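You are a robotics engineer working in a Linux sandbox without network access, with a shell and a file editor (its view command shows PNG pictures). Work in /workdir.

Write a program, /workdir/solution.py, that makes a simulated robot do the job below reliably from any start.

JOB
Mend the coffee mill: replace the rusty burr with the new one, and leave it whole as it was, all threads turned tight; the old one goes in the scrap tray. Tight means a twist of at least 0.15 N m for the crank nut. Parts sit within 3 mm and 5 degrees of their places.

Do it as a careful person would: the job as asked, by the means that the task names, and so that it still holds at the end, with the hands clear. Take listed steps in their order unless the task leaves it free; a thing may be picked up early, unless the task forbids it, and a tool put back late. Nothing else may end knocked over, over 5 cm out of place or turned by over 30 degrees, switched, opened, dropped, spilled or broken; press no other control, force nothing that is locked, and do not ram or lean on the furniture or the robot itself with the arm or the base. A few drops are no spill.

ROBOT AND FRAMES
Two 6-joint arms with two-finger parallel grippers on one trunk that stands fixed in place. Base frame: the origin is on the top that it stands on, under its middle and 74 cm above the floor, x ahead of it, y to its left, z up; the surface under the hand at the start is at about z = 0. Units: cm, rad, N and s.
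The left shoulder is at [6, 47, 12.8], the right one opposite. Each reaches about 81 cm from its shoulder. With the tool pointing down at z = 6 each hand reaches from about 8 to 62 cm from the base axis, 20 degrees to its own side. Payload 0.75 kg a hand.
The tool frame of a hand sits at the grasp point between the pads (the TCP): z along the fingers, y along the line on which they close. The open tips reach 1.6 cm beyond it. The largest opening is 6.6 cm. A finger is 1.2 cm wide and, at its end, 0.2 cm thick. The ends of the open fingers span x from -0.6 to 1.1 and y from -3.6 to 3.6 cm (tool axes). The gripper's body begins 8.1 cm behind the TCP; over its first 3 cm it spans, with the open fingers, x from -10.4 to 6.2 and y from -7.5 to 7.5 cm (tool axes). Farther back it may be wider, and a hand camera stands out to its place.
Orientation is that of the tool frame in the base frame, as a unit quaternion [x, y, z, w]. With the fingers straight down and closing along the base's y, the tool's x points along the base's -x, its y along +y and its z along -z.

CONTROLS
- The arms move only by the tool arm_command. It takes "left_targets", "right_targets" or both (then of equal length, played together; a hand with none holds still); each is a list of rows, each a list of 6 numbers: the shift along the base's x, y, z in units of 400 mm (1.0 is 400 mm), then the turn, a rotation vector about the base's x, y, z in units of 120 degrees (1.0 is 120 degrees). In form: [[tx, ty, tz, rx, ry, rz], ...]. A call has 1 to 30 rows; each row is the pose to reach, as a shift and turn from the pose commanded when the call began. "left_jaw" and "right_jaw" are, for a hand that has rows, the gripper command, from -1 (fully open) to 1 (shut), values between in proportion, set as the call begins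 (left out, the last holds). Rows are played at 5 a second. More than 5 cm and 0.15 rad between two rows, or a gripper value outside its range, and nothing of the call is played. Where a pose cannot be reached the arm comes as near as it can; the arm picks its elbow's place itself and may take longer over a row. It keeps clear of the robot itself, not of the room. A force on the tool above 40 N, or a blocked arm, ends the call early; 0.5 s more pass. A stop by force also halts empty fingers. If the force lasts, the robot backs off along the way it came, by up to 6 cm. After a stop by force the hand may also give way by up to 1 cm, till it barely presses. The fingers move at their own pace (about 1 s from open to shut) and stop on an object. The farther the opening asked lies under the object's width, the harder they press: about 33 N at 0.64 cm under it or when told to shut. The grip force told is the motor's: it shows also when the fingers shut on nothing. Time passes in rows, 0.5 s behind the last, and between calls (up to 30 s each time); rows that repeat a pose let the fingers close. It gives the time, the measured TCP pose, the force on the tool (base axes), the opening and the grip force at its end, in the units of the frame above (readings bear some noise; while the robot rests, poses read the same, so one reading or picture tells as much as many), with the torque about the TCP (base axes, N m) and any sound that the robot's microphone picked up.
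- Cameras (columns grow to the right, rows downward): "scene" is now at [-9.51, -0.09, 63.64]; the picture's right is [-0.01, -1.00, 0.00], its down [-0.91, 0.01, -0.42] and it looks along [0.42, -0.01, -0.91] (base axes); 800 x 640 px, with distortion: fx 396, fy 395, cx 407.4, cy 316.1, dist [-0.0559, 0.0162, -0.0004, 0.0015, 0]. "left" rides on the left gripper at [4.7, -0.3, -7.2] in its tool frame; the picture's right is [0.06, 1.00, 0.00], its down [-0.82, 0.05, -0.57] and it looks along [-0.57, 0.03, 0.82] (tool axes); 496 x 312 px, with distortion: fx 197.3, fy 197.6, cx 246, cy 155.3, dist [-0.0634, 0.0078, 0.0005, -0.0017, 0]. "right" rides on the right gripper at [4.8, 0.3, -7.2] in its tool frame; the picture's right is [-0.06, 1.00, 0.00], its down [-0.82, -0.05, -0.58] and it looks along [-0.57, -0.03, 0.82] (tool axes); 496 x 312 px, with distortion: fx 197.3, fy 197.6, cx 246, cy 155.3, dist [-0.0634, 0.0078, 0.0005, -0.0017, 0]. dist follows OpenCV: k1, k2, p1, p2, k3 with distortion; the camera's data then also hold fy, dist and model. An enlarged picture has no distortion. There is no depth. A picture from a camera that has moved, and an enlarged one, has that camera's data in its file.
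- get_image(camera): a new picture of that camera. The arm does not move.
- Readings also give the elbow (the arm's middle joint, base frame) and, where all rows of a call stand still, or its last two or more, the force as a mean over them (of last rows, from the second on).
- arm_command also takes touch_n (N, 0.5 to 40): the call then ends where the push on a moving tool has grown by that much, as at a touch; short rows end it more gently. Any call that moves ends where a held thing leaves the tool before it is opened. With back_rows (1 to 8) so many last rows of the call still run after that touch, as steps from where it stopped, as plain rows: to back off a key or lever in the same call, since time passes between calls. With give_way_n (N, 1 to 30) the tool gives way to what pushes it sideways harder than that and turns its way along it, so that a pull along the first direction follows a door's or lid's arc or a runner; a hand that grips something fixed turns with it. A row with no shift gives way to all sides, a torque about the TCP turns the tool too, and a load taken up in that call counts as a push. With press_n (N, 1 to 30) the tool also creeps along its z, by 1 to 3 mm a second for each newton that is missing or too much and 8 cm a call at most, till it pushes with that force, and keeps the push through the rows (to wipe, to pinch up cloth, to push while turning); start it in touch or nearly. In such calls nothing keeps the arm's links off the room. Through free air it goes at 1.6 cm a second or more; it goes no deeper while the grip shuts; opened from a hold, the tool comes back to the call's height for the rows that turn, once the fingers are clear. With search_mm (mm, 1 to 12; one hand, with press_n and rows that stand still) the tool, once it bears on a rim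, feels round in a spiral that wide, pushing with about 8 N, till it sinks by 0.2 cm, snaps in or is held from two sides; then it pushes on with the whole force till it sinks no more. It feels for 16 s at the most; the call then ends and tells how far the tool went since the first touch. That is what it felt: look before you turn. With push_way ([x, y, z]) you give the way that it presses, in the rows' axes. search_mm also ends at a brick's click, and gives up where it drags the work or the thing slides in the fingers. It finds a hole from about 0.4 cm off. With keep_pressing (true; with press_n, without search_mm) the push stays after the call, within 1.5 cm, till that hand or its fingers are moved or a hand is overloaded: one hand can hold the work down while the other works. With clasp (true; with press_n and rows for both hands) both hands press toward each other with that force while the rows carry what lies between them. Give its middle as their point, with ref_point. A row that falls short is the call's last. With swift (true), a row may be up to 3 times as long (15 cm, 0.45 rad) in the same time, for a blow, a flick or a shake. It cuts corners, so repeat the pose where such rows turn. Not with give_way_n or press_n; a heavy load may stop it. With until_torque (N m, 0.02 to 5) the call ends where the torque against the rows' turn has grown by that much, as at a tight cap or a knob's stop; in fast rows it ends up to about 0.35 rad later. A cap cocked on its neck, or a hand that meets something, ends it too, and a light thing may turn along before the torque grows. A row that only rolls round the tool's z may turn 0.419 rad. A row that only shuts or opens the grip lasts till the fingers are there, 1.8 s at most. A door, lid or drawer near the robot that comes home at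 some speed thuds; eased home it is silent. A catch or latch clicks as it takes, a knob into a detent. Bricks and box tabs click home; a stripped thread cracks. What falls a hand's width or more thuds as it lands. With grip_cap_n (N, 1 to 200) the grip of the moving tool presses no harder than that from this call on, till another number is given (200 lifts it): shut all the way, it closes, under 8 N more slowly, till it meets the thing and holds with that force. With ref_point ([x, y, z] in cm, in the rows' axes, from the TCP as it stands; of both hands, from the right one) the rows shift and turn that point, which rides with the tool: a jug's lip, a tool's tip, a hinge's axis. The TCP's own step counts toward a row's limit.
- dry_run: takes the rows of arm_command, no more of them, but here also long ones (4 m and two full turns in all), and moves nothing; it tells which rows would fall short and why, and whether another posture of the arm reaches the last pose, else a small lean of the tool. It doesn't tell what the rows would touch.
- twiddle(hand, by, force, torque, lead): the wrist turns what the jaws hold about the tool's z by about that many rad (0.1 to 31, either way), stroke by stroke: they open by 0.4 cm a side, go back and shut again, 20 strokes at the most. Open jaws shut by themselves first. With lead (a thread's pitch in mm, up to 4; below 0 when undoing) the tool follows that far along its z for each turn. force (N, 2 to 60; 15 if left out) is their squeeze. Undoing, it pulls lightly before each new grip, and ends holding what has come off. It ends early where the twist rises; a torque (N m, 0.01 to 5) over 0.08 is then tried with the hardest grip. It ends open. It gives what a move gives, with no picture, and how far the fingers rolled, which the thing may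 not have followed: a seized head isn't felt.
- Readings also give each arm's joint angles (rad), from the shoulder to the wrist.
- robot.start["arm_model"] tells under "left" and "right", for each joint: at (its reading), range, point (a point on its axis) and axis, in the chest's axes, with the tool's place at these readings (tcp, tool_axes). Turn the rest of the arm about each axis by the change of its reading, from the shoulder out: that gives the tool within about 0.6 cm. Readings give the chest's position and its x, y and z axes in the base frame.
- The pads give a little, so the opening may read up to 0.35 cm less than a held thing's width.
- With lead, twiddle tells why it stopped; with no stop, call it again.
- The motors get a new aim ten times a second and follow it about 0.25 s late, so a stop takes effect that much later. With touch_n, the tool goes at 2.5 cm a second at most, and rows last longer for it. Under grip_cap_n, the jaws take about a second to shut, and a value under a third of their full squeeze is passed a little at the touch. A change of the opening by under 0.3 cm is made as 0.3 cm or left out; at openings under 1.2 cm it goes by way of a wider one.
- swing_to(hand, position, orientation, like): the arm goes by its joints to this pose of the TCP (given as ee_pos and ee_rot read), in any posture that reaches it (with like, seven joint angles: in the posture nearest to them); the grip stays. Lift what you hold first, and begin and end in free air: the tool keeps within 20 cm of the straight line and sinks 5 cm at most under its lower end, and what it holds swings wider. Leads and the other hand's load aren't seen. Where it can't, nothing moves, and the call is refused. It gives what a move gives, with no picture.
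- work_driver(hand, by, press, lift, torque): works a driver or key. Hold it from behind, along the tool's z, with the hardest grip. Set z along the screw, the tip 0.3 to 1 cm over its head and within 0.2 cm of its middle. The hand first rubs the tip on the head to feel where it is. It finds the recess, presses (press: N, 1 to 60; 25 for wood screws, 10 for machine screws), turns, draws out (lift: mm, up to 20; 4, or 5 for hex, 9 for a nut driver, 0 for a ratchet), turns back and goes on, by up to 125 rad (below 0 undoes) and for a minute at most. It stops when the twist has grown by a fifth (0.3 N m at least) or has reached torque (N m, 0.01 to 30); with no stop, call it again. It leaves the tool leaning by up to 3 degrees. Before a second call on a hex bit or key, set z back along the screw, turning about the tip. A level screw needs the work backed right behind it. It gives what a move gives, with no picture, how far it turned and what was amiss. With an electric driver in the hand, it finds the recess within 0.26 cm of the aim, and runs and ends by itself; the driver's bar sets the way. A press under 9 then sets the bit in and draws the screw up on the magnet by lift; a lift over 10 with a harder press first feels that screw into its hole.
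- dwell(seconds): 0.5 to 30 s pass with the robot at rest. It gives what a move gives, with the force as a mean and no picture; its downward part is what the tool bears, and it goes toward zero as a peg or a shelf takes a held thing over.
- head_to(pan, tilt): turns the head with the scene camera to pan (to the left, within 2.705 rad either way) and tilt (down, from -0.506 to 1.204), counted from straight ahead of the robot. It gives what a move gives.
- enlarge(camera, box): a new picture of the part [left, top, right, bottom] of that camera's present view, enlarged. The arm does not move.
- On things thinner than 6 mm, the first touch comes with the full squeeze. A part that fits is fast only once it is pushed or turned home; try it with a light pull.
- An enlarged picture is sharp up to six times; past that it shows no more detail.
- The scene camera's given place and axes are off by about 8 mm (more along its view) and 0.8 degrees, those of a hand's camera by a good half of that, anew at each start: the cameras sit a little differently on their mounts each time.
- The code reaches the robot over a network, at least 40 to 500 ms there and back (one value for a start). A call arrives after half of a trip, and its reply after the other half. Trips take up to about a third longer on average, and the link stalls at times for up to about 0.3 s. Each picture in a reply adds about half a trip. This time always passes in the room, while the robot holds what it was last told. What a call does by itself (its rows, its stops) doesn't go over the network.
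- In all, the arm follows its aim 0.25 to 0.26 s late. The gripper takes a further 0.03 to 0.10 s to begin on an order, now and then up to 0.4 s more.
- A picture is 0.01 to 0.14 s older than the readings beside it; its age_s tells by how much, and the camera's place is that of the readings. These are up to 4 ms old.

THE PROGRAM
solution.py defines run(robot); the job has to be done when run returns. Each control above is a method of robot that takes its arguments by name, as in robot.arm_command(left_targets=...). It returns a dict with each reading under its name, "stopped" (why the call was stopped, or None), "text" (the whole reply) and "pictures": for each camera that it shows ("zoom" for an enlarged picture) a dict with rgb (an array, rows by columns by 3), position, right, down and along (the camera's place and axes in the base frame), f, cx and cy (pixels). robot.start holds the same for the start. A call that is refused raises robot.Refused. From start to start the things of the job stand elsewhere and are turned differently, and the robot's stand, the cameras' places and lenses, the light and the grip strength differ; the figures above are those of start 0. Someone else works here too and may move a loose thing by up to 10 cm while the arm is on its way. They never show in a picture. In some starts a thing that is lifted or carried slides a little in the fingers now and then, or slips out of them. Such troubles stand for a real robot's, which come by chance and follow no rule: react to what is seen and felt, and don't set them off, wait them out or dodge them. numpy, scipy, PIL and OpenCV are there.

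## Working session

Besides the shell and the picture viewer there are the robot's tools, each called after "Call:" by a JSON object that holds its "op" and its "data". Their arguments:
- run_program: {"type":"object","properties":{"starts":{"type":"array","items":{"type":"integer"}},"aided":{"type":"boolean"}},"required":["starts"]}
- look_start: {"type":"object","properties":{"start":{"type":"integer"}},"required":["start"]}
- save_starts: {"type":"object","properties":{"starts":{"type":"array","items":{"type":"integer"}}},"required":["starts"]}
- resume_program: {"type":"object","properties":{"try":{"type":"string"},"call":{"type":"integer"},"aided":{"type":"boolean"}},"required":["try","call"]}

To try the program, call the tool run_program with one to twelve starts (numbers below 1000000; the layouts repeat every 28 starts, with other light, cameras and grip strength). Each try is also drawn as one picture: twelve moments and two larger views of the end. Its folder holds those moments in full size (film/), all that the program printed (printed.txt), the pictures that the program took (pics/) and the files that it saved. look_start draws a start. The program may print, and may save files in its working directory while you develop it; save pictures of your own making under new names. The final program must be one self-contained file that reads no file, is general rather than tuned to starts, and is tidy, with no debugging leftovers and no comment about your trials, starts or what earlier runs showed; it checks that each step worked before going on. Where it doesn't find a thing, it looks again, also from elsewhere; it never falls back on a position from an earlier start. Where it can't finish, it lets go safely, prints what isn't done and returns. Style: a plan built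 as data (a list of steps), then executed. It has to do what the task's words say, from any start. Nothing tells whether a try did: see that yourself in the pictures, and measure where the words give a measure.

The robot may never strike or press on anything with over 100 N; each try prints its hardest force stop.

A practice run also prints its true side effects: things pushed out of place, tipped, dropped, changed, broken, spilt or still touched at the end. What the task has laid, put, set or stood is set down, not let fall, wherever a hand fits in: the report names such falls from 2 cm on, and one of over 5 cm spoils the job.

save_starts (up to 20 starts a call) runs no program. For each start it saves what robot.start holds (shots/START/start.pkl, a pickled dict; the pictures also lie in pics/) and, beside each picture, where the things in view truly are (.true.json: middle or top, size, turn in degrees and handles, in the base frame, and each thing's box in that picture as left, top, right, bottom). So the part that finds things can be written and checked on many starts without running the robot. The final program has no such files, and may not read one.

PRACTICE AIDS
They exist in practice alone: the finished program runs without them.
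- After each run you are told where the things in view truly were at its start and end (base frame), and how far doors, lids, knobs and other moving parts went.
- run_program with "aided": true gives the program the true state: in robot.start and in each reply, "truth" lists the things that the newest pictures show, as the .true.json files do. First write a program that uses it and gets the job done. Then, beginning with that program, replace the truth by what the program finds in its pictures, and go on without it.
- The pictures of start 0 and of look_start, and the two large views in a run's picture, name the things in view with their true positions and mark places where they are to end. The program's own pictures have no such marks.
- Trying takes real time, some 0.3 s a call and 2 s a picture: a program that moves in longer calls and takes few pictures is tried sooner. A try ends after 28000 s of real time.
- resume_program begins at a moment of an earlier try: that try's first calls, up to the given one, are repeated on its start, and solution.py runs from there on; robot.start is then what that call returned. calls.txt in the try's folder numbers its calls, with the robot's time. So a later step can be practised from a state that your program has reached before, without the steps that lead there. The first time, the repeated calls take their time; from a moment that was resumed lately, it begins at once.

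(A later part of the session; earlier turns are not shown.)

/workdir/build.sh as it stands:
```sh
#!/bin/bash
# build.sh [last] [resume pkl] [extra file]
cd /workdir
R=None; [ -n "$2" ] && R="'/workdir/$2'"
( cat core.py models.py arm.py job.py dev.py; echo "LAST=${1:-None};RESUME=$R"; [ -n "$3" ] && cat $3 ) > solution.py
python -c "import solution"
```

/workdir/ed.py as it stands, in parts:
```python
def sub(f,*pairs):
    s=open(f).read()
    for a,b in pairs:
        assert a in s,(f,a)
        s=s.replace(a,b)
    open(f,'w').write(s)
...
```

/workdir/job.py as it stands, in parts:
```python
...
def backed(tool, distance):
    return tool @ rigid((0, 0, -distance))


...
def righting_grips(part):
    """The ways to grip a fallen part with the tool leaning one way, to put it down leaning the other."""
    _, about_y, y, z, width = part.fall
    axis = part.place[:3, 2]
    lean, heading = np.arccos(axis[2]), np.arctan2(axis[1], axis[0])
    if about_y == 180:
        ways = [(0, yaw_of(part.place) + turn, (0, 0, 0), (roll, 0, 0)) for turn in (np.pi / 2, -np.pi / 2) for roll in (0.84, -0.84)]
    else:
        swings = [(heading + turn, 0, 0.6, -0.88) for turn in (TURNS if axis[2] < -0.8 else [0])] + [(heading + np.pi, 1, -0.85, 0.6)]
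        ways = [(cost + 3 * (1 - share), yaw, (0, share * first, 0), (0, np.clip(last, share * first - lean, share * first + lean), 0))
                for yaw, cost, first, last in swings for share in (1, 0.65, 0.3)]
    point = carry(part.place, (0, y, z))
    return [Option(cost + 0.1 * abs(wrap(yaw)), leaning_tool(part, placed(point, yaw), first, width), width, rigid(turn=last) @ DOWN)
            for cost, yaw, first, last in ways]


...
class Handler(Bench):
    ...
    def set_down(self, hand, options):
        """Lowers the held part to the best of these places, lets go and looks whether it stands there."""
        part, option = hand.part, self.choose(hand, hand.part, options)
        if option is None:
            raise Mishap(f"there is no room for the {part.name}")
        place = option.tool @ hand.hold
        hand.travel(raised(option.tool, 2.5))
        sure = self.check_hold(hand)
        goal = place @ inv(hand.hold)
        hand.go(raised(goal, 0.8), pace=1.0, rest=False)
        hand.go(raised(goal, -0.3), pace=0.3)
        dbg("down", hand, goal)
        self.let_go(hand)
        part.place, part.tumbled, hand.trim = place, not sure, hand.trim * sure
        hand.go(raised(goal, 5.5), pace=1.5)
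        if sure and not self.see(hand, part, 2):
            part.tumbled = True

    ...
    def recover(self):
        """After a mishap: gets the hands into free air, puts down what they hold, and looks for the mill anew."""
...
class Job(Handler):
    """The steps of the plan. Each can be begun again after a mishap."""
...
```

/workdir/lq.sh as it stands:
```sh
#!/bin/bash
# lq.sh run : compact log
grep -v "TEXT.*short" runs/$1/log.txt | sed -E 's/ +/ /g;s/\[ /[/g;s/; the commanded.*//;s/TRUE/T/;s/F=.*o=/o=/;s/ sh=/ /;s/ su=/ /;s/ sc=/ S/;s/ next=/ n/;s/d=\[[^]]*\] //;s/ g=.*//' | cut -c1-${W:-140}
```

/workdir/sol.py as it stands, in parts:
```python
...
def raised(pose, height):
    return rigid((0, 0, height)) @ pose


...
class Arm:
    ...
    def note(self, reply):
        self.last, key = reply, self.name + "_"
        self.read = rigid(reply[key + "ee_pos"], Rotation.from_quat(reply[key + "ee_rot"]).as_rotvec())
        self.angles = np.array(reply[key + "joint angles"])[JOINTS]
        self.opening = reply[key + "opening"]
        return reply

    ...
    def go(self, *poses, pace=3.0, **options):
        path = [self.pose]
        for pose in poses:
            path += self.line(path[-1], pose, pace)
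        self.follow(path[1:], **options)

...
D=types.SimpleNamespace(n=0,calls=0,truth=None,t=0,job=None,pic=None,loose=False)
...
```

```bash
cd /workdir && ./lq.sh 035_start53 | sed -n 82,165p; ./lq.sh 035_start52 | sed -n 259,293p
```

```text
 choose right [28.54 -10.37 1.96] [-0.02 1.85] 14.61 14.61 14.61
 TEXT 100 heard: thud, thud
DROPPED nut [25.15 -9.06 20.93]
 MISHAP test drop
 scene mill [14.22 -4.94 0. ] 0.66
 new [(6.0, -33.0, 0.0142)]
 p30 s loose nut r6 0.73 S1.11 n0.59 (90, 0) [7.3 -34.93 1.16] y-89 T [6.3, -34.9, 1.2] y-91 t90 z-0.5
 choose none right 80
 choose none left 80
 MISHAP the nut is out of reach
 scene mill [14.23 -4.94 0. ] 0.69
 new []
 p33 s loose nut r15 0.46 S0.58 n0.37 (90, 0) [27.99 -25.73 1.28] y-32 T [6.3, -34.9, 1.2] y-91 t90 z-0.5
 p34 s loose nut r15 0.27 S0.41 n0.40 up [27.61 -27.08 -0.01] y0 T [6.3, -34.9, 1.2] y-91 t90 z-0.5
 p35 s loose nut r15 0.40 S0.40 n0.23 (90, 0) [43.22 5.88 1.27] y-177 T [6.3, -34.9, 1.2] y-91 t90 z-0.5
 p36 s loose nut r15 0.27 S0.37 n0.27 (90, 0) [43.85 46.82 1.27] y-134 T [6.3, -34.9, 1.2] y-91 t90 z-0.5
 p37 s loose nut r15 0.40 S0.57 n0.45 (90, 0) [16.02 -36.95 1.29] y88 T [6.3, -34.9, 1.2] y-91 t90 z-0.5
 p38 s loose nut r15 0.49 S0.51 n0.37 (90, 0) [-7.55 -10.43 1.27] y106 T [6.3, -34.9, 1.2] y-91 t90 z-0.5
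 p39 s loose nut r15 0.54 S0.54 n0.40 (90, 0) [-0.88 2.16 1.28] y-1 T [6.3, -34.9, 1.2] y-91 t90 z-0.5
 p40 s loose nut r15 0.39 S0.37 n0.37 (90, 0) [10.47 27.86 1.22] y68 T [6.3, -34.9, 1.2] y-91 t90 z-0.5
 p41 l loose nut r13 0.38 S0.38 n0.16 (90, 0) [23.8 -3.71 1.27] y-86 T [6.3, -34.9, 1.2] y-91 t90 z-0.5
 p42 l loose nut r13 0.40 S0.40 n0.08 (90, 0) [15.54 3.53 1.26] y3 T [6.3, -34.9, 1.2] y-91 t90 z-0.5
 p43 r loose nut r13 0.54 S0.55 n0.23 (90, 0) [22.26 -8.88 1.24] y89 T [6.3, -34.9, 1.2] y-91 t90 z-0.5
 p44 r loose nut r13 0.40 S0.50 n0.46 up [17.8 -26.75 -0. ] y0 T [6.3, -34.9, 1.2] y-91 t90 z-0.5
 MISHAP the nut is not to be seen
 scene mill [14.22 -4.94 0. ] 0.71
 new [(6.0, -33.0, 0.0144)]
 p47 s loose nut r6 0.73 S1.11 n0.59 (90, 0) [7.3 -34.93 1.17] y-89 T [6.3, -34.9, 1.2] y-91 t90 z-0.5
 choose right [6.67 -34.68 3.88] [-90. 22.92] 4.39 4.39 0.0
 p48 r loose nut r4 0.72 S1.06 n0.54 (90, 0) [7.27 -35.01 0.99] y-89 T [6.3, -34.9, 1.2] y-91 t90 z-0.5
 choose right [6.42 -34.96 1.89] [-89.28 22.92] 6.65 6.65 5.85
 p49 r loose nut r2 0.77 S1.06 n0.61 (90, 0) [7.26 -34.82 1.34] y-91 T [6.3, -34.9, 1.2] y-91 t90 z-0.5
 anew [-0.01 0.21 0. ]
 MISHAP the right hand falls short
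 scene mill [14.22 -4.94 0. ] 0.68
 choose right [6.63 -34.55 3.88] [-90. 22.92] 4.39 4.39 0.0
 p51 r loose nut r4 0.68 S1.00 n0.61 (90, 0) [7.27 -34.9 1.18] y-91 T [6.3, -34.9, 1.2] y-91 t90 z-0.5
 choose right [6.42 -34.83 2.08] [-90.58 22.92] 6.65 6.65 5.85
 p52 r loose nut r2 0.64 S0.86 n0.58 (90, 0) [7.28 -34.23 1.24] y-90 T [6.3, -34.9, 1.2] y-91 t90 z-0.5
 anew [0.01 0.66 0. ]
 MISHAP the right hand falls short
 scene mill [14.22 -4.94 0. ] 0.73
 choose right [6.91 -33.77 3.76] [60. 22.92] 4.12 4.12 0.0
 p54 r loose nut r4 0.90 S1.39 n0.62 (90, 0) [7.37 -34.87 1.27] y-91 T [6.3, -34.9, 1.2] y-91 t90 z-0.5
 choose right [6.52 -34.25 1.94] [89.37 22.92] 6.66 6.66 5.86
 p55 r loose nut r2 0.89 S1.39 n0.64 (90, 0) [7.31 -34.84 1.3 ] y-90 T [6.3, -34.9, 1.2] y-91 t90 z-0.5
 anew [-0.06 0.03 0. ]
 at r c301 t=377 p=[6.5 -34.1 1.99] err=[0.03 0.12 0.06 0.41 0.24 0.17] o=3.31
 shut r c302 t=379 p=[6.5 -34.11 1.99] yaw=90 o=1.68
 choose none right 16
 MISHAP there is no room for the nut
 choose right [25.94 -15.01 1.99] [-0. 22.92] 14.51 14.51 14.51
 down r c328 t=394 p=[26.01 -14.98 1.79] err=[0.07 0.02 -0.19 0.17 -0.1 0.14] o=1.68
 scene mill [14.22 -4.94 0. ] 0.69
 choose right [25.35 -15.83 3.9 ] [0. 0.] 0.0 0.0 0.0
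 p59 r loose nut r4 0.80 S1.30 n0.73 (90, 0) [25.2 -15.77 1.22] y180 T [24.9, -14.8, 1.2] y179 t90 z-0.5
 choose right [25.5 -14.92 2.07] [-0.41 0. ] 5.86 5.86 5.86
 p60 r loose nut r2 0.85 S1.34 n0.77 (90, 0) [25.19 -15.77 1.2 ] y180 T [24.9, -14.8, 1.2] y179 t90 z-0.5
 anew [-0.01 -0. -0. ]
 at r c341 t=416 p=[25.51 -14.91 1.98] err=[0.01 0.01 -0.1 0. 0.07 -0.04] o=3.28
 shut r c342 t=417 p=[25.54 -14.95 1.98] yaw=-0 o=1.68
 choose right [28.71 -10.17 2.03] [0. 0.] 14.61 14.61 14.61
 down r c348 t=425 p=[28.69 -10.13 1.91] err=[-0.03 0.04 -0.11 -0.09 -0.16 0.14] o=1.68
 choose right [28.55 -11.03 3.9 ] [0. 0.] 0.0 0.0 0.0
 p62 r loose nut r4 0.77 S1.27 n0.73 (90, 0) [28.42 -10.94 1.18] y-179 T [28.1, -9.9, 1.2] y180 t90 z-0.5
 choose right [28.41 -9.45 1.97] [90.56 10.31] 2.26 2.26 2.26
 p63 r loose nut r2 0.68 S1.18 n0.75 (90, 0) [28.41 -10.93 1.1 ] y180 T [28.1, -9.9, 1.2] y180 t90 z-0.5
 anew [-0. 0.01 -0. ]
 at r c358 t=439 p=[28.4 -9.38 1.87] err=[-0.01 0.05 -0.1 -0.08 0.04 0.03] o=4.06
 shut r c359 t=441 p=[28.4 -9.38 1.87] yaw=91 o=2.32
 choose right [10.65 -19.19 2.07] [0. 50.42] 14.9 14.9 14.9
 down r c366 t=455 p=[10.5 -19.09 2.04] err=[-0.14 0.1 -0.03 0.35 0.41 0.12] o=2.32
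 choose right [10.65 -19.2 3.9 ] [0. 0.] 0.0 0.0 0.0
 p65 r loose nut r4 0.75 S1.25 n1.00 up [10.51 -19.05 0.07] y0 T [10.3, -19.0, 0.9] y112 t0 z0.0
 choose right [10.66 -19.05 1.97] [0. 0.] 0.0 0.0 0.0
 at r c375 t=466 p=[10.72 -18.9 2.02] err=[0.06 0.15 0.05 0.44 -0.06 0.13] o=4.09
 shut r c376 t=468 p=[10.68 -18.91 2.02] yaw=0 o=2.32
 p66 held nut 0.71 52 [0.03 -0.01 2.06] [1.5 -0. 180. ] T [10.2, -19.0, 3.8] y112 t0 z2.9
 choose right [28.49 -10.39 2.06] [-0. 1.54] 14.61 14.61 14.61
 p68 held nut 0.76 56 [0.02 -0.02 2.08] [1.4 0.3 180. ] T [28.1, -10.2, 3.6] y111 t1 z2.7
 down r c384 t=479 p=[28.53 -10.36 1.89] err=[0.06 0.04 -0.18 0.09 -0.14 -0.21] o=2.32
 p69 r loose nut r2 0.74 S1.24 up [28.36 -10.37 -0.09] y-0 T [28.1, -10.2, 0.9] y111 t0 z0.0
STEP 3 park crank call=387 t=482 pics=69
 p70 mill r 0.81 123 at=[14.78 -5.12 0.01] 0.5 T [14.5, -5.0, 8.6] y90 t0 z0.0
STEP 9 install hopper call=428 t=925 pics=109
 choose right [14.2 -26.79 5.2 ] [0.62 0. ] 0.01 0.01 0.01
 p110 r loose hopper r3 0.76 S1.14 up [13.89 -26.88 0.04] y-60 T [14.2, -27.4, 2.8] y-91 t0 z0.0
 choose right [14.04 -26.88 5.24] [0.42 0. ] 0.0 0.0 0.0
 at r c436 t=941 p=[14.21 -26.79 5.09] err=[0.18 0.08 -0.15 -0.04 -0.15 -0.04] o=3.51
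 shut r c437 t=943 p=[14.27 -26.84 5.07] yaw=0 o=1.76
 p111 held hopper 0.70 141 [0.64 -0.01 5.09] [0.4 0.5 -120. ] T [13.9, -27.5, 5.6] y-90 t0 z2.7
 p112 held hopper 0.60 122 [0.69 0.02 5.05] [-0.2 0.2 -119.2] T [21.2, -9.6, 21.8] y-31 t1 z18.9
 p113 mill r FAIL 0.40 22 at=[13.81 -4.89 -0.01] -0.4 T [14.4, -5.5, 8.6] y89 t0 z0.0
 p113 mill r FAILSHIFTED 0.42 23 at=[13.81 -4.89 -0.01] -0.4 T [14.4, -5.5, 8.6] y89 t0 z0.0
 p114 mill r FAIL 0.37 20 at=[13.81 -4.89 -0.01] -0.4 T [14.4, -5.5, 8.6] y89 t0 z0.0
 p114 mill r FAILSHIFTED 0.34 19 at=[13.81 -4.89 -0.01] -0.4 T [14.4, -5.5, 8.6] y89 t0 z0.0
 MISHAP the mill is not where it was
 choose right [15.48 -26.43 5.05] [-0. 0.27] 26.44 26.44 26.44
 p116 held hopper 0.69 140 [0.65 0. 5.09] [0.3 0.3 -120.1] T [15.2, -26.9, 5.3] y-91 t0 z2.5
 down r c452 t=973 p=[15.4 -26.35 5.05] err=[-0.08 0.09 -0.04 0.09 -0.03 -0.12] o=1.76
 p117 r loose hopper r2 0.74 S1.08 up [14.72 -26.35 0.04] y-61 T [15.1, -26.9, 2.8] y-92 t0 z0.0
 scene mill [13.26 -4.94 0. ] -1.28
 choose right [14.87 -26.35 5.2 ] [-1.28 0. ] 0.01 0.01 0.01
 p119 r loose hopper r3 0.75 S1.12 up [14.74 -26.33 0.05] y59 T [15.1, -26.9, 2.8] y-92 t0 z0.0
 choose right [14.89 -26.33 5.25] [-1.19 0. ] 0.01 0.01 0.01
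 at r c464 t=998 p=[14.92 -26.21 5.35] err=[0.02 0.12 0.1 0.45 -0.15 -0.02] o=3.35
 shut r c465 t=999 p=[14.94 -26.23 5.36] yaw=-1 o=1.76
 p120 held hopper 0.73 141 [0.18 -0.06 5.34] [0.3 1.1 120.7] T [15.0, -26.9, 5.6] y-93 t0 z2.8
 p121 held hopper 0.75 144 [0.19 0.02 5.34] [0.1 0.1 121.3] T [7.4, -9.5, 21.6] y-151 t0 z18.8
 p122 mill r 0.84 83 at=[13.87 -4.98 0.01] -0.4 T [14.4, -5.5, 8.6] y89 t0 z0.0
 p123 held hopper 0.79 151 [0.17 0.02 5.34] [0.4 -0. 121.3] T [14.3, -5.5, 20.6] y-151 t0 z17.8
 over r c475 t=1018 p=[13.9 -5.16 23.09] err=[-0.06 0.01 -0.1 -0.58 -0.28 -0.11] o=1.76
 p124 held hopper 0.79 151 [0.18 0.03 5.34] [0.3 -0.1 121.2] T [14.4, -5.5, 19.3] y-151 t0 z16.5
 in r c477 t=1022 p=[13.94 -5.17 21.77] err=[-0.02 0. 0.08 0.19 -0.07 0.1 ] o=1.76
 foot [-0.01 0.02 16.42] [-0.07 -0.19]
 seat r c478 t=1028 p=[13.94 -5.09 12.59] err=[-0.02 0.08 -0.03 0.28 -0. -0.01] o=1.76
 p125 mill r 0.82 120 at=[13.9 -4.93 -0.01] -0.3 T [14.4, -5.5, 8.6] y89 t0 z0.0
 p125 see hopper 0.61 157 [13.93 -4.88 7.32] [-0.2 0.1 -0.6] T [14.5, -5.4, 10.1] y-151 t0 z7.3
 sits 0.06 -0.18
```

```bash
cd /workdir && grep -l "(20, 180)" runs/*/log.txt | while read f; do echo "$f: $(grep -c 'loose crank.*(20, 180).*t1[56]' $f)"; done; for f in runs/0[2-3]*/log.txt; do grep -H -A4 "MISHAP stopped.*left the tool" $f | grep -v "scene mill" | sed -E 's/runs.//;s/.log.txt//;s/ +/ /g;s/; the commanded.*//;s/MISHAP stopped in//;s/: the held.*//' | grep -E "row|TRUE" | head -12 | cut -c1-150; done | head -120
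```

```text
runs/035_start52/log.txt: 120
029_start4:  row 5 (left hand)
029_start4- p41 mill l sh=0.88 su=158 d=[-0. 0. -0. 0.01 -0.05 0.02] at=[14.43 5.51 -0. ] 0.3 TRUE [14.5, 5.0, 8.6] y90 t0 z0.0
029_start4- p41 see ring sh=0.74 su=83 [14.5 5.58 13.38] [0.2 0. 0.2] TRUE [14.5, 5.1, 14.0] y90 t0 z13.5
030_start29:  row 8 (right hand)
030_start29- p81 mill r sh=0.86 su=158 d=[ 0. 0.02 0.01 -0.02 0.01 0.07] at=[14.28 -4.73 0. ] 0.2 TRUE [14.5, -5.0, 8.6] y90 t0 z0.0
030_start29- p81 see ring sh=0.72 su=81 [14.37 -4.73 13.49] [ 0.3 -0. 0.2] TRUE [14.6, -5.0, 14.0] y90 t0 z13.5
031_start29:  row 5 (right hand)
031_start29- p47 mill r FAIL sh=0.35 su=60 d=[-0.05 0.01 0. 0. 0.08 0.17] at=[14.18 -4.88 0.01] 0.3 TRUE [14.4, -5.7, 8.6] y90 t0 z0.0
031_start29- p47 mill r SHIFTED sh=0.90 su=160 d=[-0.07 -0.69 0.02 0.01 -0.01 0.21] at=[14.12 -5.58 0.01] 0.5 TRUE [14.4, -5.7, 8.6] y90 t0 z0.0
031_start29- p47 see hopper sh=0.68 su=170 [14.07 -5.53 7.41] [ 0.3 -0.3 0.8] TRUE [14.4, -5.7, 10.1] y90 t0 z7.3
032_start50:  row 5 (right hand)
032_start50- p57 s loose new burr r6 sh=0.48 sc=0.48 next=0.41 (112, 0) [30.28 10.51 1.99] y-115 TRUE [18.2, -27.2, 1.9] y-108 t0 z0.4
032_start50- p58 s loose new burr r6 sh=0.29 sc=0.58 next=0.50 (180, 0) [ 6.22 19.3 3.07] y-0 TRUE [18.2, -27.2, 1.9] y-108 t0 z0.4
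034_start51:  row 5 (right hand)
034_start56:  row 5 (right hand)
034_start56- p49 s loose crank r5 sh=0.69 sc=1.02 next=0.88 up [ 22.64 -12.71 0.31] y-43 TRUE [24.3, -11.1, 1.5] y49 t3 z-0.2
035_start51:  row 6 (right hand)
035_start51- p52 s loose crank r5 sh=0.68 sc=0.99 next=0.64 up [ 19.33 -18.67 -0.21] y-56 TRUE [21.4, -17.5, 1.5] y34 t3 z-0.2
035_start52:  row 5 (right hand)
035_start52- p53 mill r sh=0.84 su=136 d=[-0.03 -0.36 -0.01 0.03 -0.05 -0.55] at=[14.02 -4.75 0. ] 0.0 TRUE [14.5, -5.3, 8.6] y89 t0 z0.0
035_start52- p53 see hopper sh=0.62 su=155 [13.99 -4.79 7.38] [ 0.5 -0.1 -1.8] TRUE [14.5, -5.4, 10.1] y88 t0 z7.3
035_start52:  row 6 (right hand)
035_start52- p55 mill r sh=0.84 su=137 d=[-0.06 -0.3 -0. -0.06 -0. -0.41] at=[14.02 -4.87 0.01] -0.0 TRUE [14.4, -5.5, 8.6] y89 t0 z0.0
035_start52- p55 see hopper sh=0.62 su=153 [13.99 -4.9 7.4 ] [ 0.4 0.1 -2. ] TRUE [14.4, -5.5, 10.1] y87 t0 z7.3
035_start52:  row 5 (right hand)
035_start52- p89 s loose new burr r6 sh=0.62 sc=0.63 next=0.47 (112, 0) [ 23.27 -21.91 1.94] y-87 TRUE [24.6, -36.3, 1.9] y-124 t0 z0.4
035_start52- p90 s loose new burr r6 sh=0.71 sc=0.73 next=0.47 up [ 23.53 -36.55 -0.1 ] y-4 TRUE [24.6, -36.3, 1.9] y-124 t0 z0.4
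035_start52:  row 3 (right hand)
035_start55:  row 12 (right hand)
035_start55- p114 s loose ring r6 sh=0.14 sc=0.24 up [ 46.14 -56.11 -0.03] y8 TRUE [28.5, -5.9, 0.5] y86 t0 z0.0
035_start55- p115 s loose ring r6 sh=0.15 sc=0.15 up [42.62 52.78 -0. ] y-14 TRUE [28.5, -5.9, 0.5] y86 t0 z0.0
```

```bash
cd /workdir && for f in runs/0*/log.txt; do awk -v f=$f '/^STEP/{s=$3" "$4" "$5} /left the tool/ && /MISHAP/{print f, s, $5, "| prev:", substr(p,1,60)} {if ($0 !~ /TEXT/) p=$0}' $f; done | sed -E 's/runs.//;s/.log.txt//;s/ +/ /g;s/call=[0-9]+//' ; grep -l "left the tool" runs/*/printed.txt | wc -l; ls runs | wc -l
```

```text
022_start0 install crank  in | prev: shut r c298 t=551 p=[ 29.57 -10.31 1.77] yaw=-2 F=[2.5 2.
023_start3 park crank  in | prev: spot 15.97 [12.35 19. ] 1.28
023_start4 install crank  in | prev: p87 held crank sh=0.70 su=88 li=0.33 [ 0. -0.04 1.8 ] [
023_start9 park ring  in | prev: spot 16.2 [22.42 19.41] 1.27
023_start9 install ring  in | prev: p87 held ring sh=0.81 su=84 li=1.00 [0.12 0.05 1.8 ] [ 0.
025_start5 unscrew nut  in | prev: T cmd=-44.5 read=-42.8 Tz=0.25 o=2.16 [(' mill', 90.0), ('op
025_start5 unscrew nut  in | prev: T cmd=-34.2 read=-32.4 Tz=0.08 o=1.65 [(' mill', 92.0), ('op
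025_start5 unscrew nut  in | prev: T cmd=-34.1 read=-32.4 Tz=0.14 o=1.65 [(' mill', 95.0), ('op
026_start0 unscrew nut  in | prev: shut r c94 t=195 p=[14.9 -5.22 18.56] yaw=-80 F=[2.7 6.3 3
026_start3 install new burr stopped | prev: spot 31.33 [34.11 0.54] 1.34
026_start4 install new burr stopped | prev: shut r c199 t=444 p=[ 22.02 -34.25 4.12] yaw=-10 F=[-2.6 
027_start0 park hopper  in | prev: p87 held hopper sh=0.73 su=118 li=1.00 [ 0.11 -0. 5.28]
029_start4 park ring  5 | prev: shut l c137 t=312 p=[14.57 5.56 15.16] yaw=0 F=[ 1.9 -2.9 
030_start29 park ring  8 | prev: shut r c216 t=361 p=[14.37 -4.8 15.19] yaw=1 F=[-0.3 3.3 
031_start29 park hopper  5 | prev: shut r c177 t=296 p=[14.21 -4.89 12.56] yaw=1 F=[0. 7.3 2.
032_start50 install new burr 5 | prev: choose right [28.63 -0.01 3.58] [-0. 0.78] 15.89 15.89 
034_start51 park nut  5 | prev: choose right [ 28.58 -10.39 1.99] [0. 0.61] 14.66 14.66
034_start56 park crank  5 | prev: choose right [ 20.92 -19.46 1.76] [-0. 1.26] 16.59 16.
035_start51 park crank  6 | prev: shut r c166 t=330 p=[ 20.01 -18.53 1.93] yaw=8 F=[-0.2 0
035_start52 park hopper  5 | prev: shut r c205 t=462 p=[13.94 -4.5 12.42] yaw=0 F=[-0.9 -6.9 
035_start52 park hopper  6 | prev: shut r c222 t=503 p=[14.01 -4.72 12.53] yaw=-2 F=[-0.6 2.5
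035_start52 install new burr 5 | prev: shut r c359 t=783 p=[ 25.18 -35.42 3.65] yaw=-11 F=[-2.4 
035_start52 install crank  3 | prev: choose right [ 31.12 -10.98 2.68] [-0. 48.13] 14.74 14.
035_start55 install ring  12 | prev: p111 held ring sh=0.78 su=79 [0.29 0. 1.82] [ 0.1 0
20
104
```

```bash
cd /workdir && sed -n 586,596p runs/035_start52/calls.txt | cut -c1-150; cat ed.py; cat x3.py
```

```text
586 1235.9 s arm_command
587 1238.1 s arm_command
588 1238.6 s enlarge
589 1241.1 s arm_command
590 1242.8 s arm_command
591 1244.6 s arm_command
592 1245.8 s swing_to
593 1247.3 s arm_command
594 1248.4 s swing_to
595 1250.4 s arm_command
596 1255.2 s arm_command
def sub(f,*pairs):
    s=open(f).read()
    for a,b in pairs:
        assert a in s,(f,a)
        s=s.replace(a,b)
    open(f,'w').write(s)
def cut(f,a,b,new):
    s=open(f).read();i=s.index(a);j=s.index(b,i+1) if b else len(s);open(f,'w').write(s[:i]+new+s[j:])

_set_down=Handler.set_down
DROPPED=set()
def set_down(s,hand,options):
    part=hand.part
    if part.name in DROPPED: return _set_down(s,hand,options)
    DROPPED.add(part.name)
    rng=np.random.default_rng(int(abs(hand.read[0,3])*1e4)+len(DROPPED))
    if part.name=='rusty burr':
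        DROPPED.discard(part.name);part.name='rusty burr';D.rust=getattr(D,'rust',0)+1
        if D.rust>1: return _set_down(s,hand,options)
    option=s.choose(hand,part,options)
    hand.travel(raised(option.tool,4))
    for k in range(10):
        a=rng.uniform(0,6.28);goal=moved(raised(option.tool,2.5),np.r_[0,0,0,.95*np.cos(a),.95*np.sin(a),0])
        goal[2,3]+=max(0,1-carry(goal,hand_points(6))[:,2].min(),1-carry(goal@hand.hold,part.hull)[:,2].min())
        if hand.reaches(hand.line(hand.pose,goal,2)): break
    hand.go(goal);hand.jaws(6.6);hand.part=None;part.place=None;part.tumbled=True
    hand.go(backed(hand.pose,4));hand.go(raised(option.tool,9))
    log('DROPPED',part.name)
Handler.set_down=set_down
_install=Job.install
def install(s,part):
    if part.name=='new burr' and part.name not in DROPPED:
        s.take(s.worker,part);s.put_aside(s.worker)
    _install(s,part)
Job.install=install
```

```bash
cd /workdir && python - <<'E'
from ed import *
sub('job.py',("for roll in (0.84, -0.84)]","for roll in (1.05, -1.05)]"),
("        hand.go(raised(goal, 5.5), pace=1.5)\n","        hand.go(backed(goal, 5.5), pace=1.5)\n"))
E
cat > x5.py <<'E'

_do=Job.do
def do(s,step,name):
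    if not getattr(D,'fresh',0):
        D.fresh=1
        for h in s.hands: h.note(s.robot.r.start);h.part=None
        p=s.parts[name];p.place=p.fall=None;p.tumbled=True
        if p in s.stack: s.stack.remove(p)
        s.recover()
    return _do(s,step,name)
Job.do=do
E
./build.sh 13 runs/035_start52/s12.pkl x5.py
```

```text
(no output)
```

Call:
{"op": "resume_program", "data": {"try": "035_start52", "call": 591, "aided": true}}

```text
start 52: the program ran to its end; ended at 2577 s after 275 calls; force stops 0; side effects: burr setter was dropped, not set down; burr crank was dropped, not set down; burr worn was dropped, not set down; burr hopper was dropped, not set down; picture: runs/036_start52/film.png
truly, at the start (base frame, cm): coffee mill middle [14.5, -5.0, 8.6], turned 90.0 degrees; new burr middle [24.9, -35.8, 1.9], turned -132.0 degrees; bean hopper middle [14.5, -5.0, 10.1], turned 90.0 degrees; setting ring middle [14.5, -5.0, 14.0], turned 90.0 degrees; mill crank middle [14.5, -2.8, 16.0], turned 90.0 degrees; crank nut middle [14.5, -5.0, 16.7], turned 90.0 degrees; rusty burr middle [14.5, -5.0, 8.8], turned 90.0 degrees; scrap tray top [16.6, 23.4, 0.4], turned 104.0 degrees; spares tray middle [27.3, -34.6, 0.8], turned 91.0 degrees; scrap tray middle [16.6, 23.4, 1.3], turned 104.0 degrees
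truly, at the end (base frame, cm): coffee mill middle [14.4, -5.5, 8.6], turned 89.0 degrees; new burr middle [14.4, -5.5, 8.8], turned -121.0 degrees; bean hopper middle [14.5, -5.4, 10.1], turned -151.0 degrees; setting ring middle [14.5, -5.4, 14.0], turned 89.0 degrees; mill crank middle [14.4, -3.2, 15.9], turned 92.0 degrees; crank nut middle [12.9, -19.7, 0.9], turned -31.0 degrees; rusty burr middle [16.8, 23.7, 1.9], turned 90.0 degrees; scrap tray top [16.6, 23.4, 0.4], turned 104.0 degrees; scrap tray middle [16.6, 23.4, 1.3], turned 104.0 degrees; coffee mill leaflet middle [-21.3, -8.0, 13.3], turned 104.0 degrees; spares tray middle [27.3, -34.6, 0.8], turned 91.0 degrees
mishap: the crank is not to be seen
```

```bash
cd /workdir && ./lq.sh 036_start52 | head -170
```

```text
STEP 12 install crank call=575 t=0 pics=148
 scene mill [13.85 -4.91 0. ] -1.21
 new [(27.0, -18.0, 0.0668), (30.0, -23.0, 0.0214)]
 p151 s loose crank r5 0.66 S1.02 n0.58 (20, 180) [26.91 -17.61 1.74] y31 T [29.7, -19.7, 1.0] y-60 t160 z-1.8
 choose right [28.76 -20.39 3.85] [67.5 0. ] 0 0.0 0.0
 p152 r loose crank r6 0.55 S0.95 n0.54 (20, 180) [27.66 -16.99 1.66] y34 T [29.7, -19.7, 1.0] y-60 t160 z-1.8
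 choose right [27.94 -17.4 1.95] [-56.4 0. ] 0.1 0.1 0.1
 p153 r loose crank r5 0.55 S0.93 n0.83 (20, 180) [27.77 -16.96 1.36] y30 T [29.7, -19.7, 1.0] y-60 t160 z-1.8
 anew [0.09 0.02 -0. ]
 at r c593 t=1305 p=[28.05 -17.42 2.03] err=[0.01 -0.03 0.08 0.22 -0.19 0.19] o=4.0
 shut r c594 t=1307 p=[28.05 -17.4 2.05] yaw=-56 o=2.35
 choose right [20.35 -16.3 2.68] [-90. 60.16] 16.68 16.68 16.68
 down r c600 t=1321 p=[20.36 -16.32 2.55] err=[0.02 -0.02 -0.13 0.24 -0.52 -0.01] o=2.35
 choose right [20.08 -15.9 3.85] [-67.88 0. ] 2 2.0 2.0
 p155 r loose crank r6 0.62 S1.07 n0.99 (20, 180) [18.22 -15.67 1.49] y13 T [19.2, -18.7, 1.0] y-75 t160 z-1.8
 choose right [18.32 -16.16 1.77] [-77.06 0. ] 0.13 0.13 0.13
 p156 r loose crank r5 0.57 S1.01 n0.80 (20, 180) [18.23 -15.68 1.6 ] y13 T [19.2, -18.7, 1.0] y-75 t160 z-1.8
 anew [0.02 -0.01 0. ]
 at r c610 t=1358 p=[18.46 -16.2 1.81] err=[0.12 -0.03 0.04 0.21 -0.16 -0.04] o=4.0
 shut r c611 t=1359 p=[18.47 -16.21 1.81] yaw=-77 o=2.32
 choose right [20.38 -16.32 2.67] [-90. 60.16] 16.68 16.68 16.68
 down r c617 t=1373 p=[20.35 -16.29 2.57] err=[-0.03 0.03 -0.1 0.02 -0.37 -0.06] o=2.32
 choose right [20.1 -15.9 3.85] [-67.41 0. ] 2 2.0 2.0
 p158 r loose crank r6 0.58 S1.02 n0.80 (20, 180) [17.96 -15.7 1.57] y-1 T [18.5, -18.8, 1.0] y-94 t160 z-1.8
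 choose right [17.99 -19.27 3.85] [-67.5 0. ] 2 2.0 2.0
 p159 r loose crank r6 0.60 S1.02 n0.89 (20, 180) [17.95 -15.73 1.53] y-1 T [18.5, -18.8, 1.0] y-94 t160 z-1.8
 choose right [17.96 -16.23 1.82] [-91.49 0. ] 0.16 0.16 0.16
 p160 r loose crank r5 0.55 S0.98 n0.68 (20, 180) [17.99 -15.68 1.59] y-1 T [18.5, -18.8, 1.0] y-94 t160 z-1.8
 anew [0.04 0.04 0. ]
 at r c632 t=1427 p=[18. -16.19 1.8 ] err=[0. -0. -0.02 -0.15 -0.17 -0.19] o=4.0
 shut r c633 t=1429 p=[18.03 -16.17 1.82] yaw=-92 o=2.32
 choose right [20.27 -16.27 2.67] [-90. 60.16] 16.68 16.68 16.68
 down r c639 t=1442 p=[20.32 -16.31 2.56] err=[0.05 -0.04 -0.11 -0.47 -0.18 -0.24] o=2.32
 choose right [20.08 -15.9 3.85] [-67.14 0. ] 2 2.0 2.0
 p162 r loose crank r6 0.61 S1.06 n0.95 (20, 180) [18.21 -15.84 1.55] y2 T [18.7, -18.9, 0.9] y-87 t160 z-1.7
 choose right [18.22 -16.34 1.83] [-88.48 0. ] 0.15 0.15 0.15
 p163 r loose crank r5 0.63 S1.07 n0.72 (20, 180) [18.28 -15.83 1.53] y1 T [18.7, -18.9, 0.9] y-87 t160 z-1.7
 anew [0.07 0.01 -0. ]
 at r c651 t=1483 p=[18.28 -16.42 1.94] err=[-0.01 -0.08 0.11 -0.18 -0.02 0.28] o=4.0
 shut r c652 t=1485 p=[18.33 -16.32 1.89] yaw=-89 o=2.32
 choose right [20.4 -16.35 2.67] [-90. 60.16] 16.68 16.68 16.68
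 down r c658 t=1498 p=[20.35 -16.39 2.59] err=[-0.05 -0.03 -0.08 -0.2 -0.01 -0.11] o=2.32
 choose right [20.13 -15.91 3.85] [-68.08 0. ] 2 2.0 2.0
 p165 r loose crank r6 0.56 S0.97 n0.96 (20, 180) [18.29 -15.94 1.79] y4 T [18.8, -19.1, 1.0] y-86 t160 z-1.8
 choose right [18.31 -16.45 2.08] [-86.38 0. ] 0.15 0.15 0.15
 p166 r loose crank r5 0.53 S0.95 n0.65 (20, 180) [18.31 -15.97 1.72] y3 T [18.8, -19.1, 1.0] y-86 t160 z-1.8
 anew [0.02 -0.03 -0. ]
 at r c669 t=1536 p=[18.43 -16.42 2.17] err=[0.1 0.05 0.09 0.29 -0.1 -0.02] o=4.0
 shut r c670 t=1538 p=[18.43 -16.42 2.19] yaw=-86 o=2.32
 choose right [20.38 -16.21 2.67] [-90. 60.16] 16.68 16.68 16.68
 down r c676 t=1551 p=[20.5 -16.24 2.55] err=[0.12 -0.03 -0.12 0.03 -0.36 -0.05] o=2.32
 choose right [20.06 -15.9 3.85] [-67.47 0. ] 2 2.0 2.0
 p168 r loose crank r6 0.60 S1.04 n0.80 (20, 180) [18.14 -15.78 1.5 ] y8 T [19.0, -18.8, 0.9] y-85 t160 z-1.8
 choose right [18.21 -16.28 1.79] [-82.48 0. ] 0.14 0.14 0.14
 p169 r loose crank r5 0.51 S0.95 n0.72 (20, 180) [18.1 -15.78 1.49] y8 T [19.0, -18.8, 0.9] y-85 t160 z-1.8
 anew [-0.02 0. -0. ]
 at r c687 t=1589 p=[18.15 -16.39 1.78] err=[-0.03 -0.12 -0. 0.12 0.11 0.05] o=4.0
 shut r c688 t=1591 p=[18.2 -16.38 1.81] yaw=-82 o=2.32
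 choose right [20.22 -16.38 2.67] [-90. 60.16] 16.68 16.68 16.68
 down r c694 t=1604 p=[20.26 -16.33 2.53] err=[0.04 0.04 -0.14 -0.52 -0.5 -0.32] o=2.32
 choose right [20.05 -15.9 3.85] [-67.6 0. ] 2 2.0 2.0
 p171 r loose crank r6 0.59 S1.01 n0.82 (20, 180) [18.1 -15.74 1.83] y1 T [18.7, -18.8, 0.9] y-92 t161 z-1.7
 choose right [18.11 -16.24 2.11] [-89.42 0. ] 0.16 0.16 0.16
 p172 r loose crank r5 0.66 S1.11 n0.69 (20, 180) [18.18 -15.75 1.6 ] y0 T [18.7, -18.8, 0.9] y-92 t161 z-1.7
 anew [0.08 -0.01 -0. ]
 at r c704 t=1640 p=[18.05 -16.27 2.12] err=[-0.14 -0.03 0.01 0.18 -0.08 0.1 ] o=4.0
 shut r c705 t=1642 p=[18.15 -16.29 2.14] yaw=-89 o=2.35
 choose right [20.23 -16.29 2.68] [-90. 60.16] 16.68 16.68 16.68
 down r c711 t=1655 p=[20.3 -16.17 2.54] err=[0.07 0.12 -0.14 0.01 -0.37 -0.06] o=2.32
 choose right [20.1 -15.9 3.85] [-67.71 0. ] 2 2.0 2.0
 p174 r loose crank r6 0.56 S0.86 n0.61 (0, 90) [13.97 -24.74 1.05] y166 T [17.5, -18.7, 1.2] y-102 t120 z-1.0
 choose right [16.31 -22.26 3.85] [-67.5 0. ] 2 2.0 2.0
 p175 r loose crank r6 0.43 S0.65 n0.61 (0, -90) [17.05 -15.62 0.97] y-22 T [17.5, -18.7, 1.2] y-102 t120 z-1.0
 p176 r loose crank r16 0.52 S0.75 n0.63 (20, 180) [17.01 -20.72 1.66] y-180 T [17.5, -18.7, 1.2] y-102 t120 z-1.0
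 choose right [17.07 -17.42 3.85] [-67.5 0. ] 2 2.0 2.0
 p177 r loose crank r6 0.43 S0.62 n0.56 (0, -90) [15.56 -15.94 0.91] y-122 T [17.5, -18.7, 1.2] y-102 t120 z-1.0
 p178 r loose crank r16 0.53 S0.76 n0.63 (0, -90) [15.96 -15.69 1.26] y163 T [17.5, -18.7, 1.2] y-102 t120 z-1.0
 choose right [17.01 -19.15 3.85] [-67.5 0. ] 2 2.0 2.0
 p179 r loose crank r6 0.37 S0.57 n0.53 (0, -90) [16.98 -15.62 1.2 ] y-32 T [17.5, -18.7, 1.2] y-102 t120 z-1.0
 p180 r loose crank r16 0.43 S0.64 n0.59 (20, 180) [17. -20.53 1.77] y179 T [17.5, -18.7, 1.2] y-102 t120 z-1.0
 new []
 p182 s loose crank r15 0.32 S0.39 n0.38 (20, 180) [20.22 -29.1 1.73] y95 T [17.5, -18.7, 1.2] y-102 t120 z-1.0
 p183 s loose crank r15 0.29 S0.31 n0.30 up [20.22 -28.65 -0.04] y-87 T [17.5, -18.7, 1.2] y-102 t120 z-1.0
 p184 s loose crank r15 0.30 S0.30 n0.23 (20, 180) [18.75 16.99 1.65] y126 T [17.5, -18.7, 1.2] y-102 t120 z-1.0
 p185 s loose crank r15 0.25 S0.32 n0.27 up [32.45 55.7 0.01] y-38 T [17.5, -18.7, 1.2] y-102 t120 z-1.0
 p186 s loose crank r15 0.34 S0.45 n0.44 (0, 90) [19.17 -34.14 1.17] y-162 T [17.5, -18.7, 1.2] y-102 t120 z-1.0
 p187 s loose crank r15 0.41 S0.43 n0.40 up [20.38 -28.58 0.02] y-88 T [17.5, -18.7, 1.2] y-102 t120 z-1.0
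 p188 s loose crank r15 0.25 S0.40 n0.30 up [12.87 21.64 -0.02] y6 T [17.5, -18.7, 1.2] y-102 t120 z-1.0
 p189 s loose crank r15 0.26 S0.31 n0.29 (0, 90) [8.61 21.3 1.19] y49 T [17.5, -18.7, 1.2] y-102 t120 z-1.0
 p190 l loose crank r13 0.41 S0.42 n0.37 (20, 180) [23.34 -4.49 1.7 ] y2 T [17.5, -18.7, 1.2] y-102 t120 z-1.0
 p191 l loose crank r13 0.43 S0.43 n0.40 up [13.14 16.61 0.05] y-73 T [17.5, -18.7, 1.2] y-102 t120 z-1.0
 p192 r loose crank r13 0.33 S0.33 n0.27 (0, -90) [21.7 -5.41 1.14] y-0 T [17.5, -18.7, 1.2] y-102 t120 z-1.0
 p193 r loose crank r13 0.54 S0.70 n0.41 up [31.85 -28.29 0.04] y62 T [17.5, -18.7, 1.2] y-102 t120 z-1.0
 choose right [31.76 -28.18 3.85] [129.57 0. ] 0 0.0 0.0
 p194 r loose crank r6 0.45 S0.56 n0.29 (20, 180) [34.43 -33.23 1.66] y-154 T [17.5, -18.7, 1.2] y-102 t120 z-1.0
 p195 r loose crank r16 0.32 S0.46 n0.45 up [32.22 -28.81 -0.03] y75 T [17.5, -18.7, 1.2] y-102 t120 z-1.0
 new []
 p197 s loose crank r15 0.31 S0.38 n0.38 (0, -90) [25.01 -28.01 1.22] y-133 T [17.5, -18.7, 1.2] y-102 t120 z-1.0
 p198 s loose crank r15 0.27 S0.35 n0.33 (20, 180) [20.03 -29.42 1.75] y105 T [17.5, -18.7, 1.2] y-102 t120 z-1.0
 p199 s loose crank r15 0.23 S0.23 n0.22 (0, -90) [18.34 17.81 1.21] y-78 T [17.5, -18.7, 1.2] y-102 t120 z-1.0
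 p200 s loose crank r15 0.23 S0.33 n0.32 (0, 90) [51.42 51.68 1.21] y-111 T [17.5, -18.7, 1.2] y-102 t120 z-1.0
 p201 s loose crank r15 0.39 S0.42 n0.41 (0, 90) [18.88 -33.9 1.21] y-102 T [17.5, -18.7, 1.2] y-102 t120 z-1.0
 p202 s loose crank r15 0.40 S0.42 n0.40 up [20.62 -28.64 -0. ] y-87 T [17.5, -18.7, 1.2] y-102 t120 z-1.0
 p203 s loose crank r15 0.25 S0.39 n0.32 up [12.87 21.63 -0.03] y5 T [17.5, -18.7, 1.2] y-102 t120 z-1.0
 p204 s loose crank r15 0.28 S0.36 n0.30 (0, 90) [8.59 21.1 1.19] y-36 T [17.5, -18.7, 1.2] y-102 t120 z-1.0
 p205 l loose crank r13 0.40 S0.40 n0.40 (0, -90) [25.42 -8.61 1.26] y-174 T [17.5, -18.7, 1.2] y-102 t120 z-1.0
 p206 l loose crank r13 0.42 S0.41 n0.40 up [13.19 16.63 0.12] y-75 T [17.5, -18.7, 1.2] y-102 t120 z-1.0
 p207 r loose crank r13 0.29 S0.29 n0.25 (0, -90) [21.74 -5.67 1.21] y-26 T [17.5, -18.7, 1.2] y-102 t120 z-1.0
 p208 r loose crank r13 0.27 S0.38 n0.38 (20, 180) [21.63 -32.93 1.63] y-180 T [17.5, -18.7, 1.2] y-102 t120 z-1.0
 MISHAP the crank is not to be seen
 scene mill [13.84 -4.91 0. ] -1.23
 new [(16.0, -16.0, 0.023), (18.0, -22.0, 0.0158)]
 p211 s loose crank r5 0.43 S0.68 n0.61 (20, 180) [16.59 -21.48 1.43] y-113 T [17.5, -18.7, 1.2] y-102 t120 z-1.0
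 p212 s loose crank r5 0.44 S0.59 n0.59 (0, -90) [15.51 -16.27 1.17] y-29 T [17.5, -18.7, 1.2] y-102 t120 z-1.0
 p213 s loose crank r15 0.30 S0.37 n0.34 (20, 180) [20.12 -29.12 1.73] y95 T [17.5, -18.7, 1.2] y-102 t120 z-1.0
 p214 s loose crank r15 0.30 S0.38 n0.29 (20, 180) [20.03 -29.38 1.8 ] y103 T [17.5, -18.7, 1.2] y-102 t120 z-1.0
 p215 s loose crank r15 0.24 S0.23 n0.22 (0, -90) [18. 17.9 1.18] y-124 T [17.5, -18.7, 1.2] y-102 t120 z-1.0
 p216 s loose crank r15 0.23 S0.30 n0.28 up [32.46 55.69 0. ] y-33 T [17.5, -18.7, 1.2] y-102 t120 z-1.0
 p217 s loose crank r15 0.34 S0.45 n0.43 (0, 90) [19.18 -34.13 1.15] y-153 T [17.5, -18.7, 1.2] y-102 t120 z-1.0
 p218 s loose crank r15 0.49 S0.67 n0.66 (0, -90) [14.89 -16.42 1.12] y-19 T [17.5, -18.7, 1.2] y-102 t120 z-1.0
 p219 s loose crank r15 0.25 S0.37 n0.30 up [12.87 21.63 -0.03] y6 T [17.5, -18.7, 1.2] y-102 t120 z-1.0
 p220 s loose crank r15 0.25 S0.30 n0.27 (0, 90) [8.71 21.37 1.18] y-5 T [17.5, -18.7, 1.2] y-102 t120 z-1.0
 p221 l loose crank r13 0.38 S0.38 n0.34 (20, 180) [23.16 -3.8 1.7 ] y4 T [17.5, -18.7, 1.2] y-102 t120 z-1.0
 p222 l loose crank r13 0.42 S0.42 n0.41 (0, -90) [22.45 19.01 1.2 ] y-102 T [17.5, -18.7, 1.2] y-102 t120 z-1.0
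 p223 r loose crank r13 0.49 S0.83 n0.56 (0, -90) [16.56 -15.67 1.12] y-1 T [17.5, -18.7, 1.2] y-102 t120 z-1.0
 p224 r loose crank r13 0.46 S0.69 n0.59 (0, -90) [17.19 -15.63 1.05] y-173 T [17.5, -18.7, 1.2] y-102 t120 z-1.0
 choose right [17.15 -19.24 3.85] [-67.5 0. ] 2 2.0 2.0
 p225 r loose crank r6 0.40 S0.59 n0.57 (0, -90) [16.9 -15.75 0.78] y-26 T [17.5, -18.7, 1.2] y-102 t120 z-1.0
 choose right [17.01 -17.29 3.85] [-67.5 0. ] 2 2.0 2.0
 p226 r loose crank r6 0.50 S0.65 n0.54 (0, -90) [15.56 -15.61 1.5 ] y136 T [17.5, -18.7, 1.2] y-102 t120 z-1.0
 choose right [16.99 -20.97 1.78] [-89.73 0. ] 0.16 5.81 5.81
 p227 r loose crank r5 0.40 S0.66 n0.57 (20, 180) [16.95 -20.75 1.5 ] y179 T [17.5, -18.7, 1.2] y-102 t120 z-1.0
 anew [-0.04 0.13 0. ]
 at r c813 t=2490 p=[17. -20.76 1.77] err=[0.04 0.09 -0.01 0.17 -0.08 -0.17] o=4.0
 shut r c814 t=2491 p=[17.01 -20.76 1.77] yaw=-90 o=2.83
 choose right [24.22 -14.96 2.89] [90. 60.16] 17.32 17.32 17.32
 down r c821 t=2507 p=[24.2 -14.92 2.56] err=[-0.02 0.04 -0.33 -0.08 -0.16 -0.21] o=2.83
 choose right [24.05 -14.82 3.85] [67.83 0. ] 0 0.0 0.0
 p229 r loose crank r6 0.67 S1.09 n0.69 up [25.04 -19.47 -0.25] y-2 T [25.6, -17.7, 1.5] y87 t3 z-0.2
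 choose right [25.1 -19.33 3.85] [65.34 0. ] 0 0.0 0.0
 p230 r loose crank r6 0.51 S0.91 n0.74 up [24.95 -19.56 0.06] y-3 T [25.6, -17.7, 1.5] y87 t3 z-0.2
 choose right [25.01 -19.42 1.91] [64.91 0. ] 0 0.0 0.0
 at r c833 t=2545 p=[25.05 -19.5 1.81] err=[0.04 -0.08 -0.1 -0.15 -0.07 -0.11] o=4.0
 shut r c834 t=2547 p=[25.04 -19.49 1.83] yaw=65 o=2.16
 p231 held crank 0.63 71 [-0.03 0.02 2.01] [-1.5 -0.7 -112.2] T [25.5, -17.8, 4.4] y88 t3 z2.6
 p232 held crank 0.59 67 [-0.03 0.01 2.01] [-1.7 -0.7 -111.9] T [15.1, -1.4, 20.8] y92 t1 z19.2
 p233 mill r 0.78 95 at=[13.88 -5.13 -0.01] -0.3 T [14.4, -5.5, 8.6] y89 t0 z0.0
 p234 held crank 0.60 69 [-0.04 -0.01 2.04] [-1.7 -0.3 -112.3] T [14.3, -3.4, 19.4] y93 t1 z17.8
 over r c844 t=2565 p=[13.82 -5.34 19.68] err=[0. -0.02 -0.13 -0.32 -0.29 0.33] o=2.16
 p235 held crank 0.59 68 [-0.03 0. 2.01] [-1.8 -0.8 -111.9] T [14.3, -3.3, 18.2] y92 t2 z16.6
 in r c846 t=2569 p=[13.82 -5.26 18.49] err=[-0.01 0.04 0.21 0.3 0.31 -0.3 ] o=2.16
 foot [-0.02 0.05 16.55] [0.31 -0.3 ]
 seat r c847 t=2572 p=[13.87 -5.22 16.35] err=[0.05 0.08 -0.06 0.07 -0.03 0. ] o=2.16
 p236 mill r 0.72 102 at=[13.93 -5.15 0.01] -0.2 T [14.4, -5.5, 8.6] y89 t0 z0.0
 p236 see crank 0.65 81 [13.97 -5.17 14.52] [-0.7 0.3 1.6] T [14.4, -3.2, 15.9] y92 t5 z14.1
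 sits 0.04 0.35
END call=850 t=2576 pics=236 [0.59 0.26 0.24 -1.7 -0.34 -0.47] [-0.59 0.13 0.17 3.86 0.39 2.68]
```

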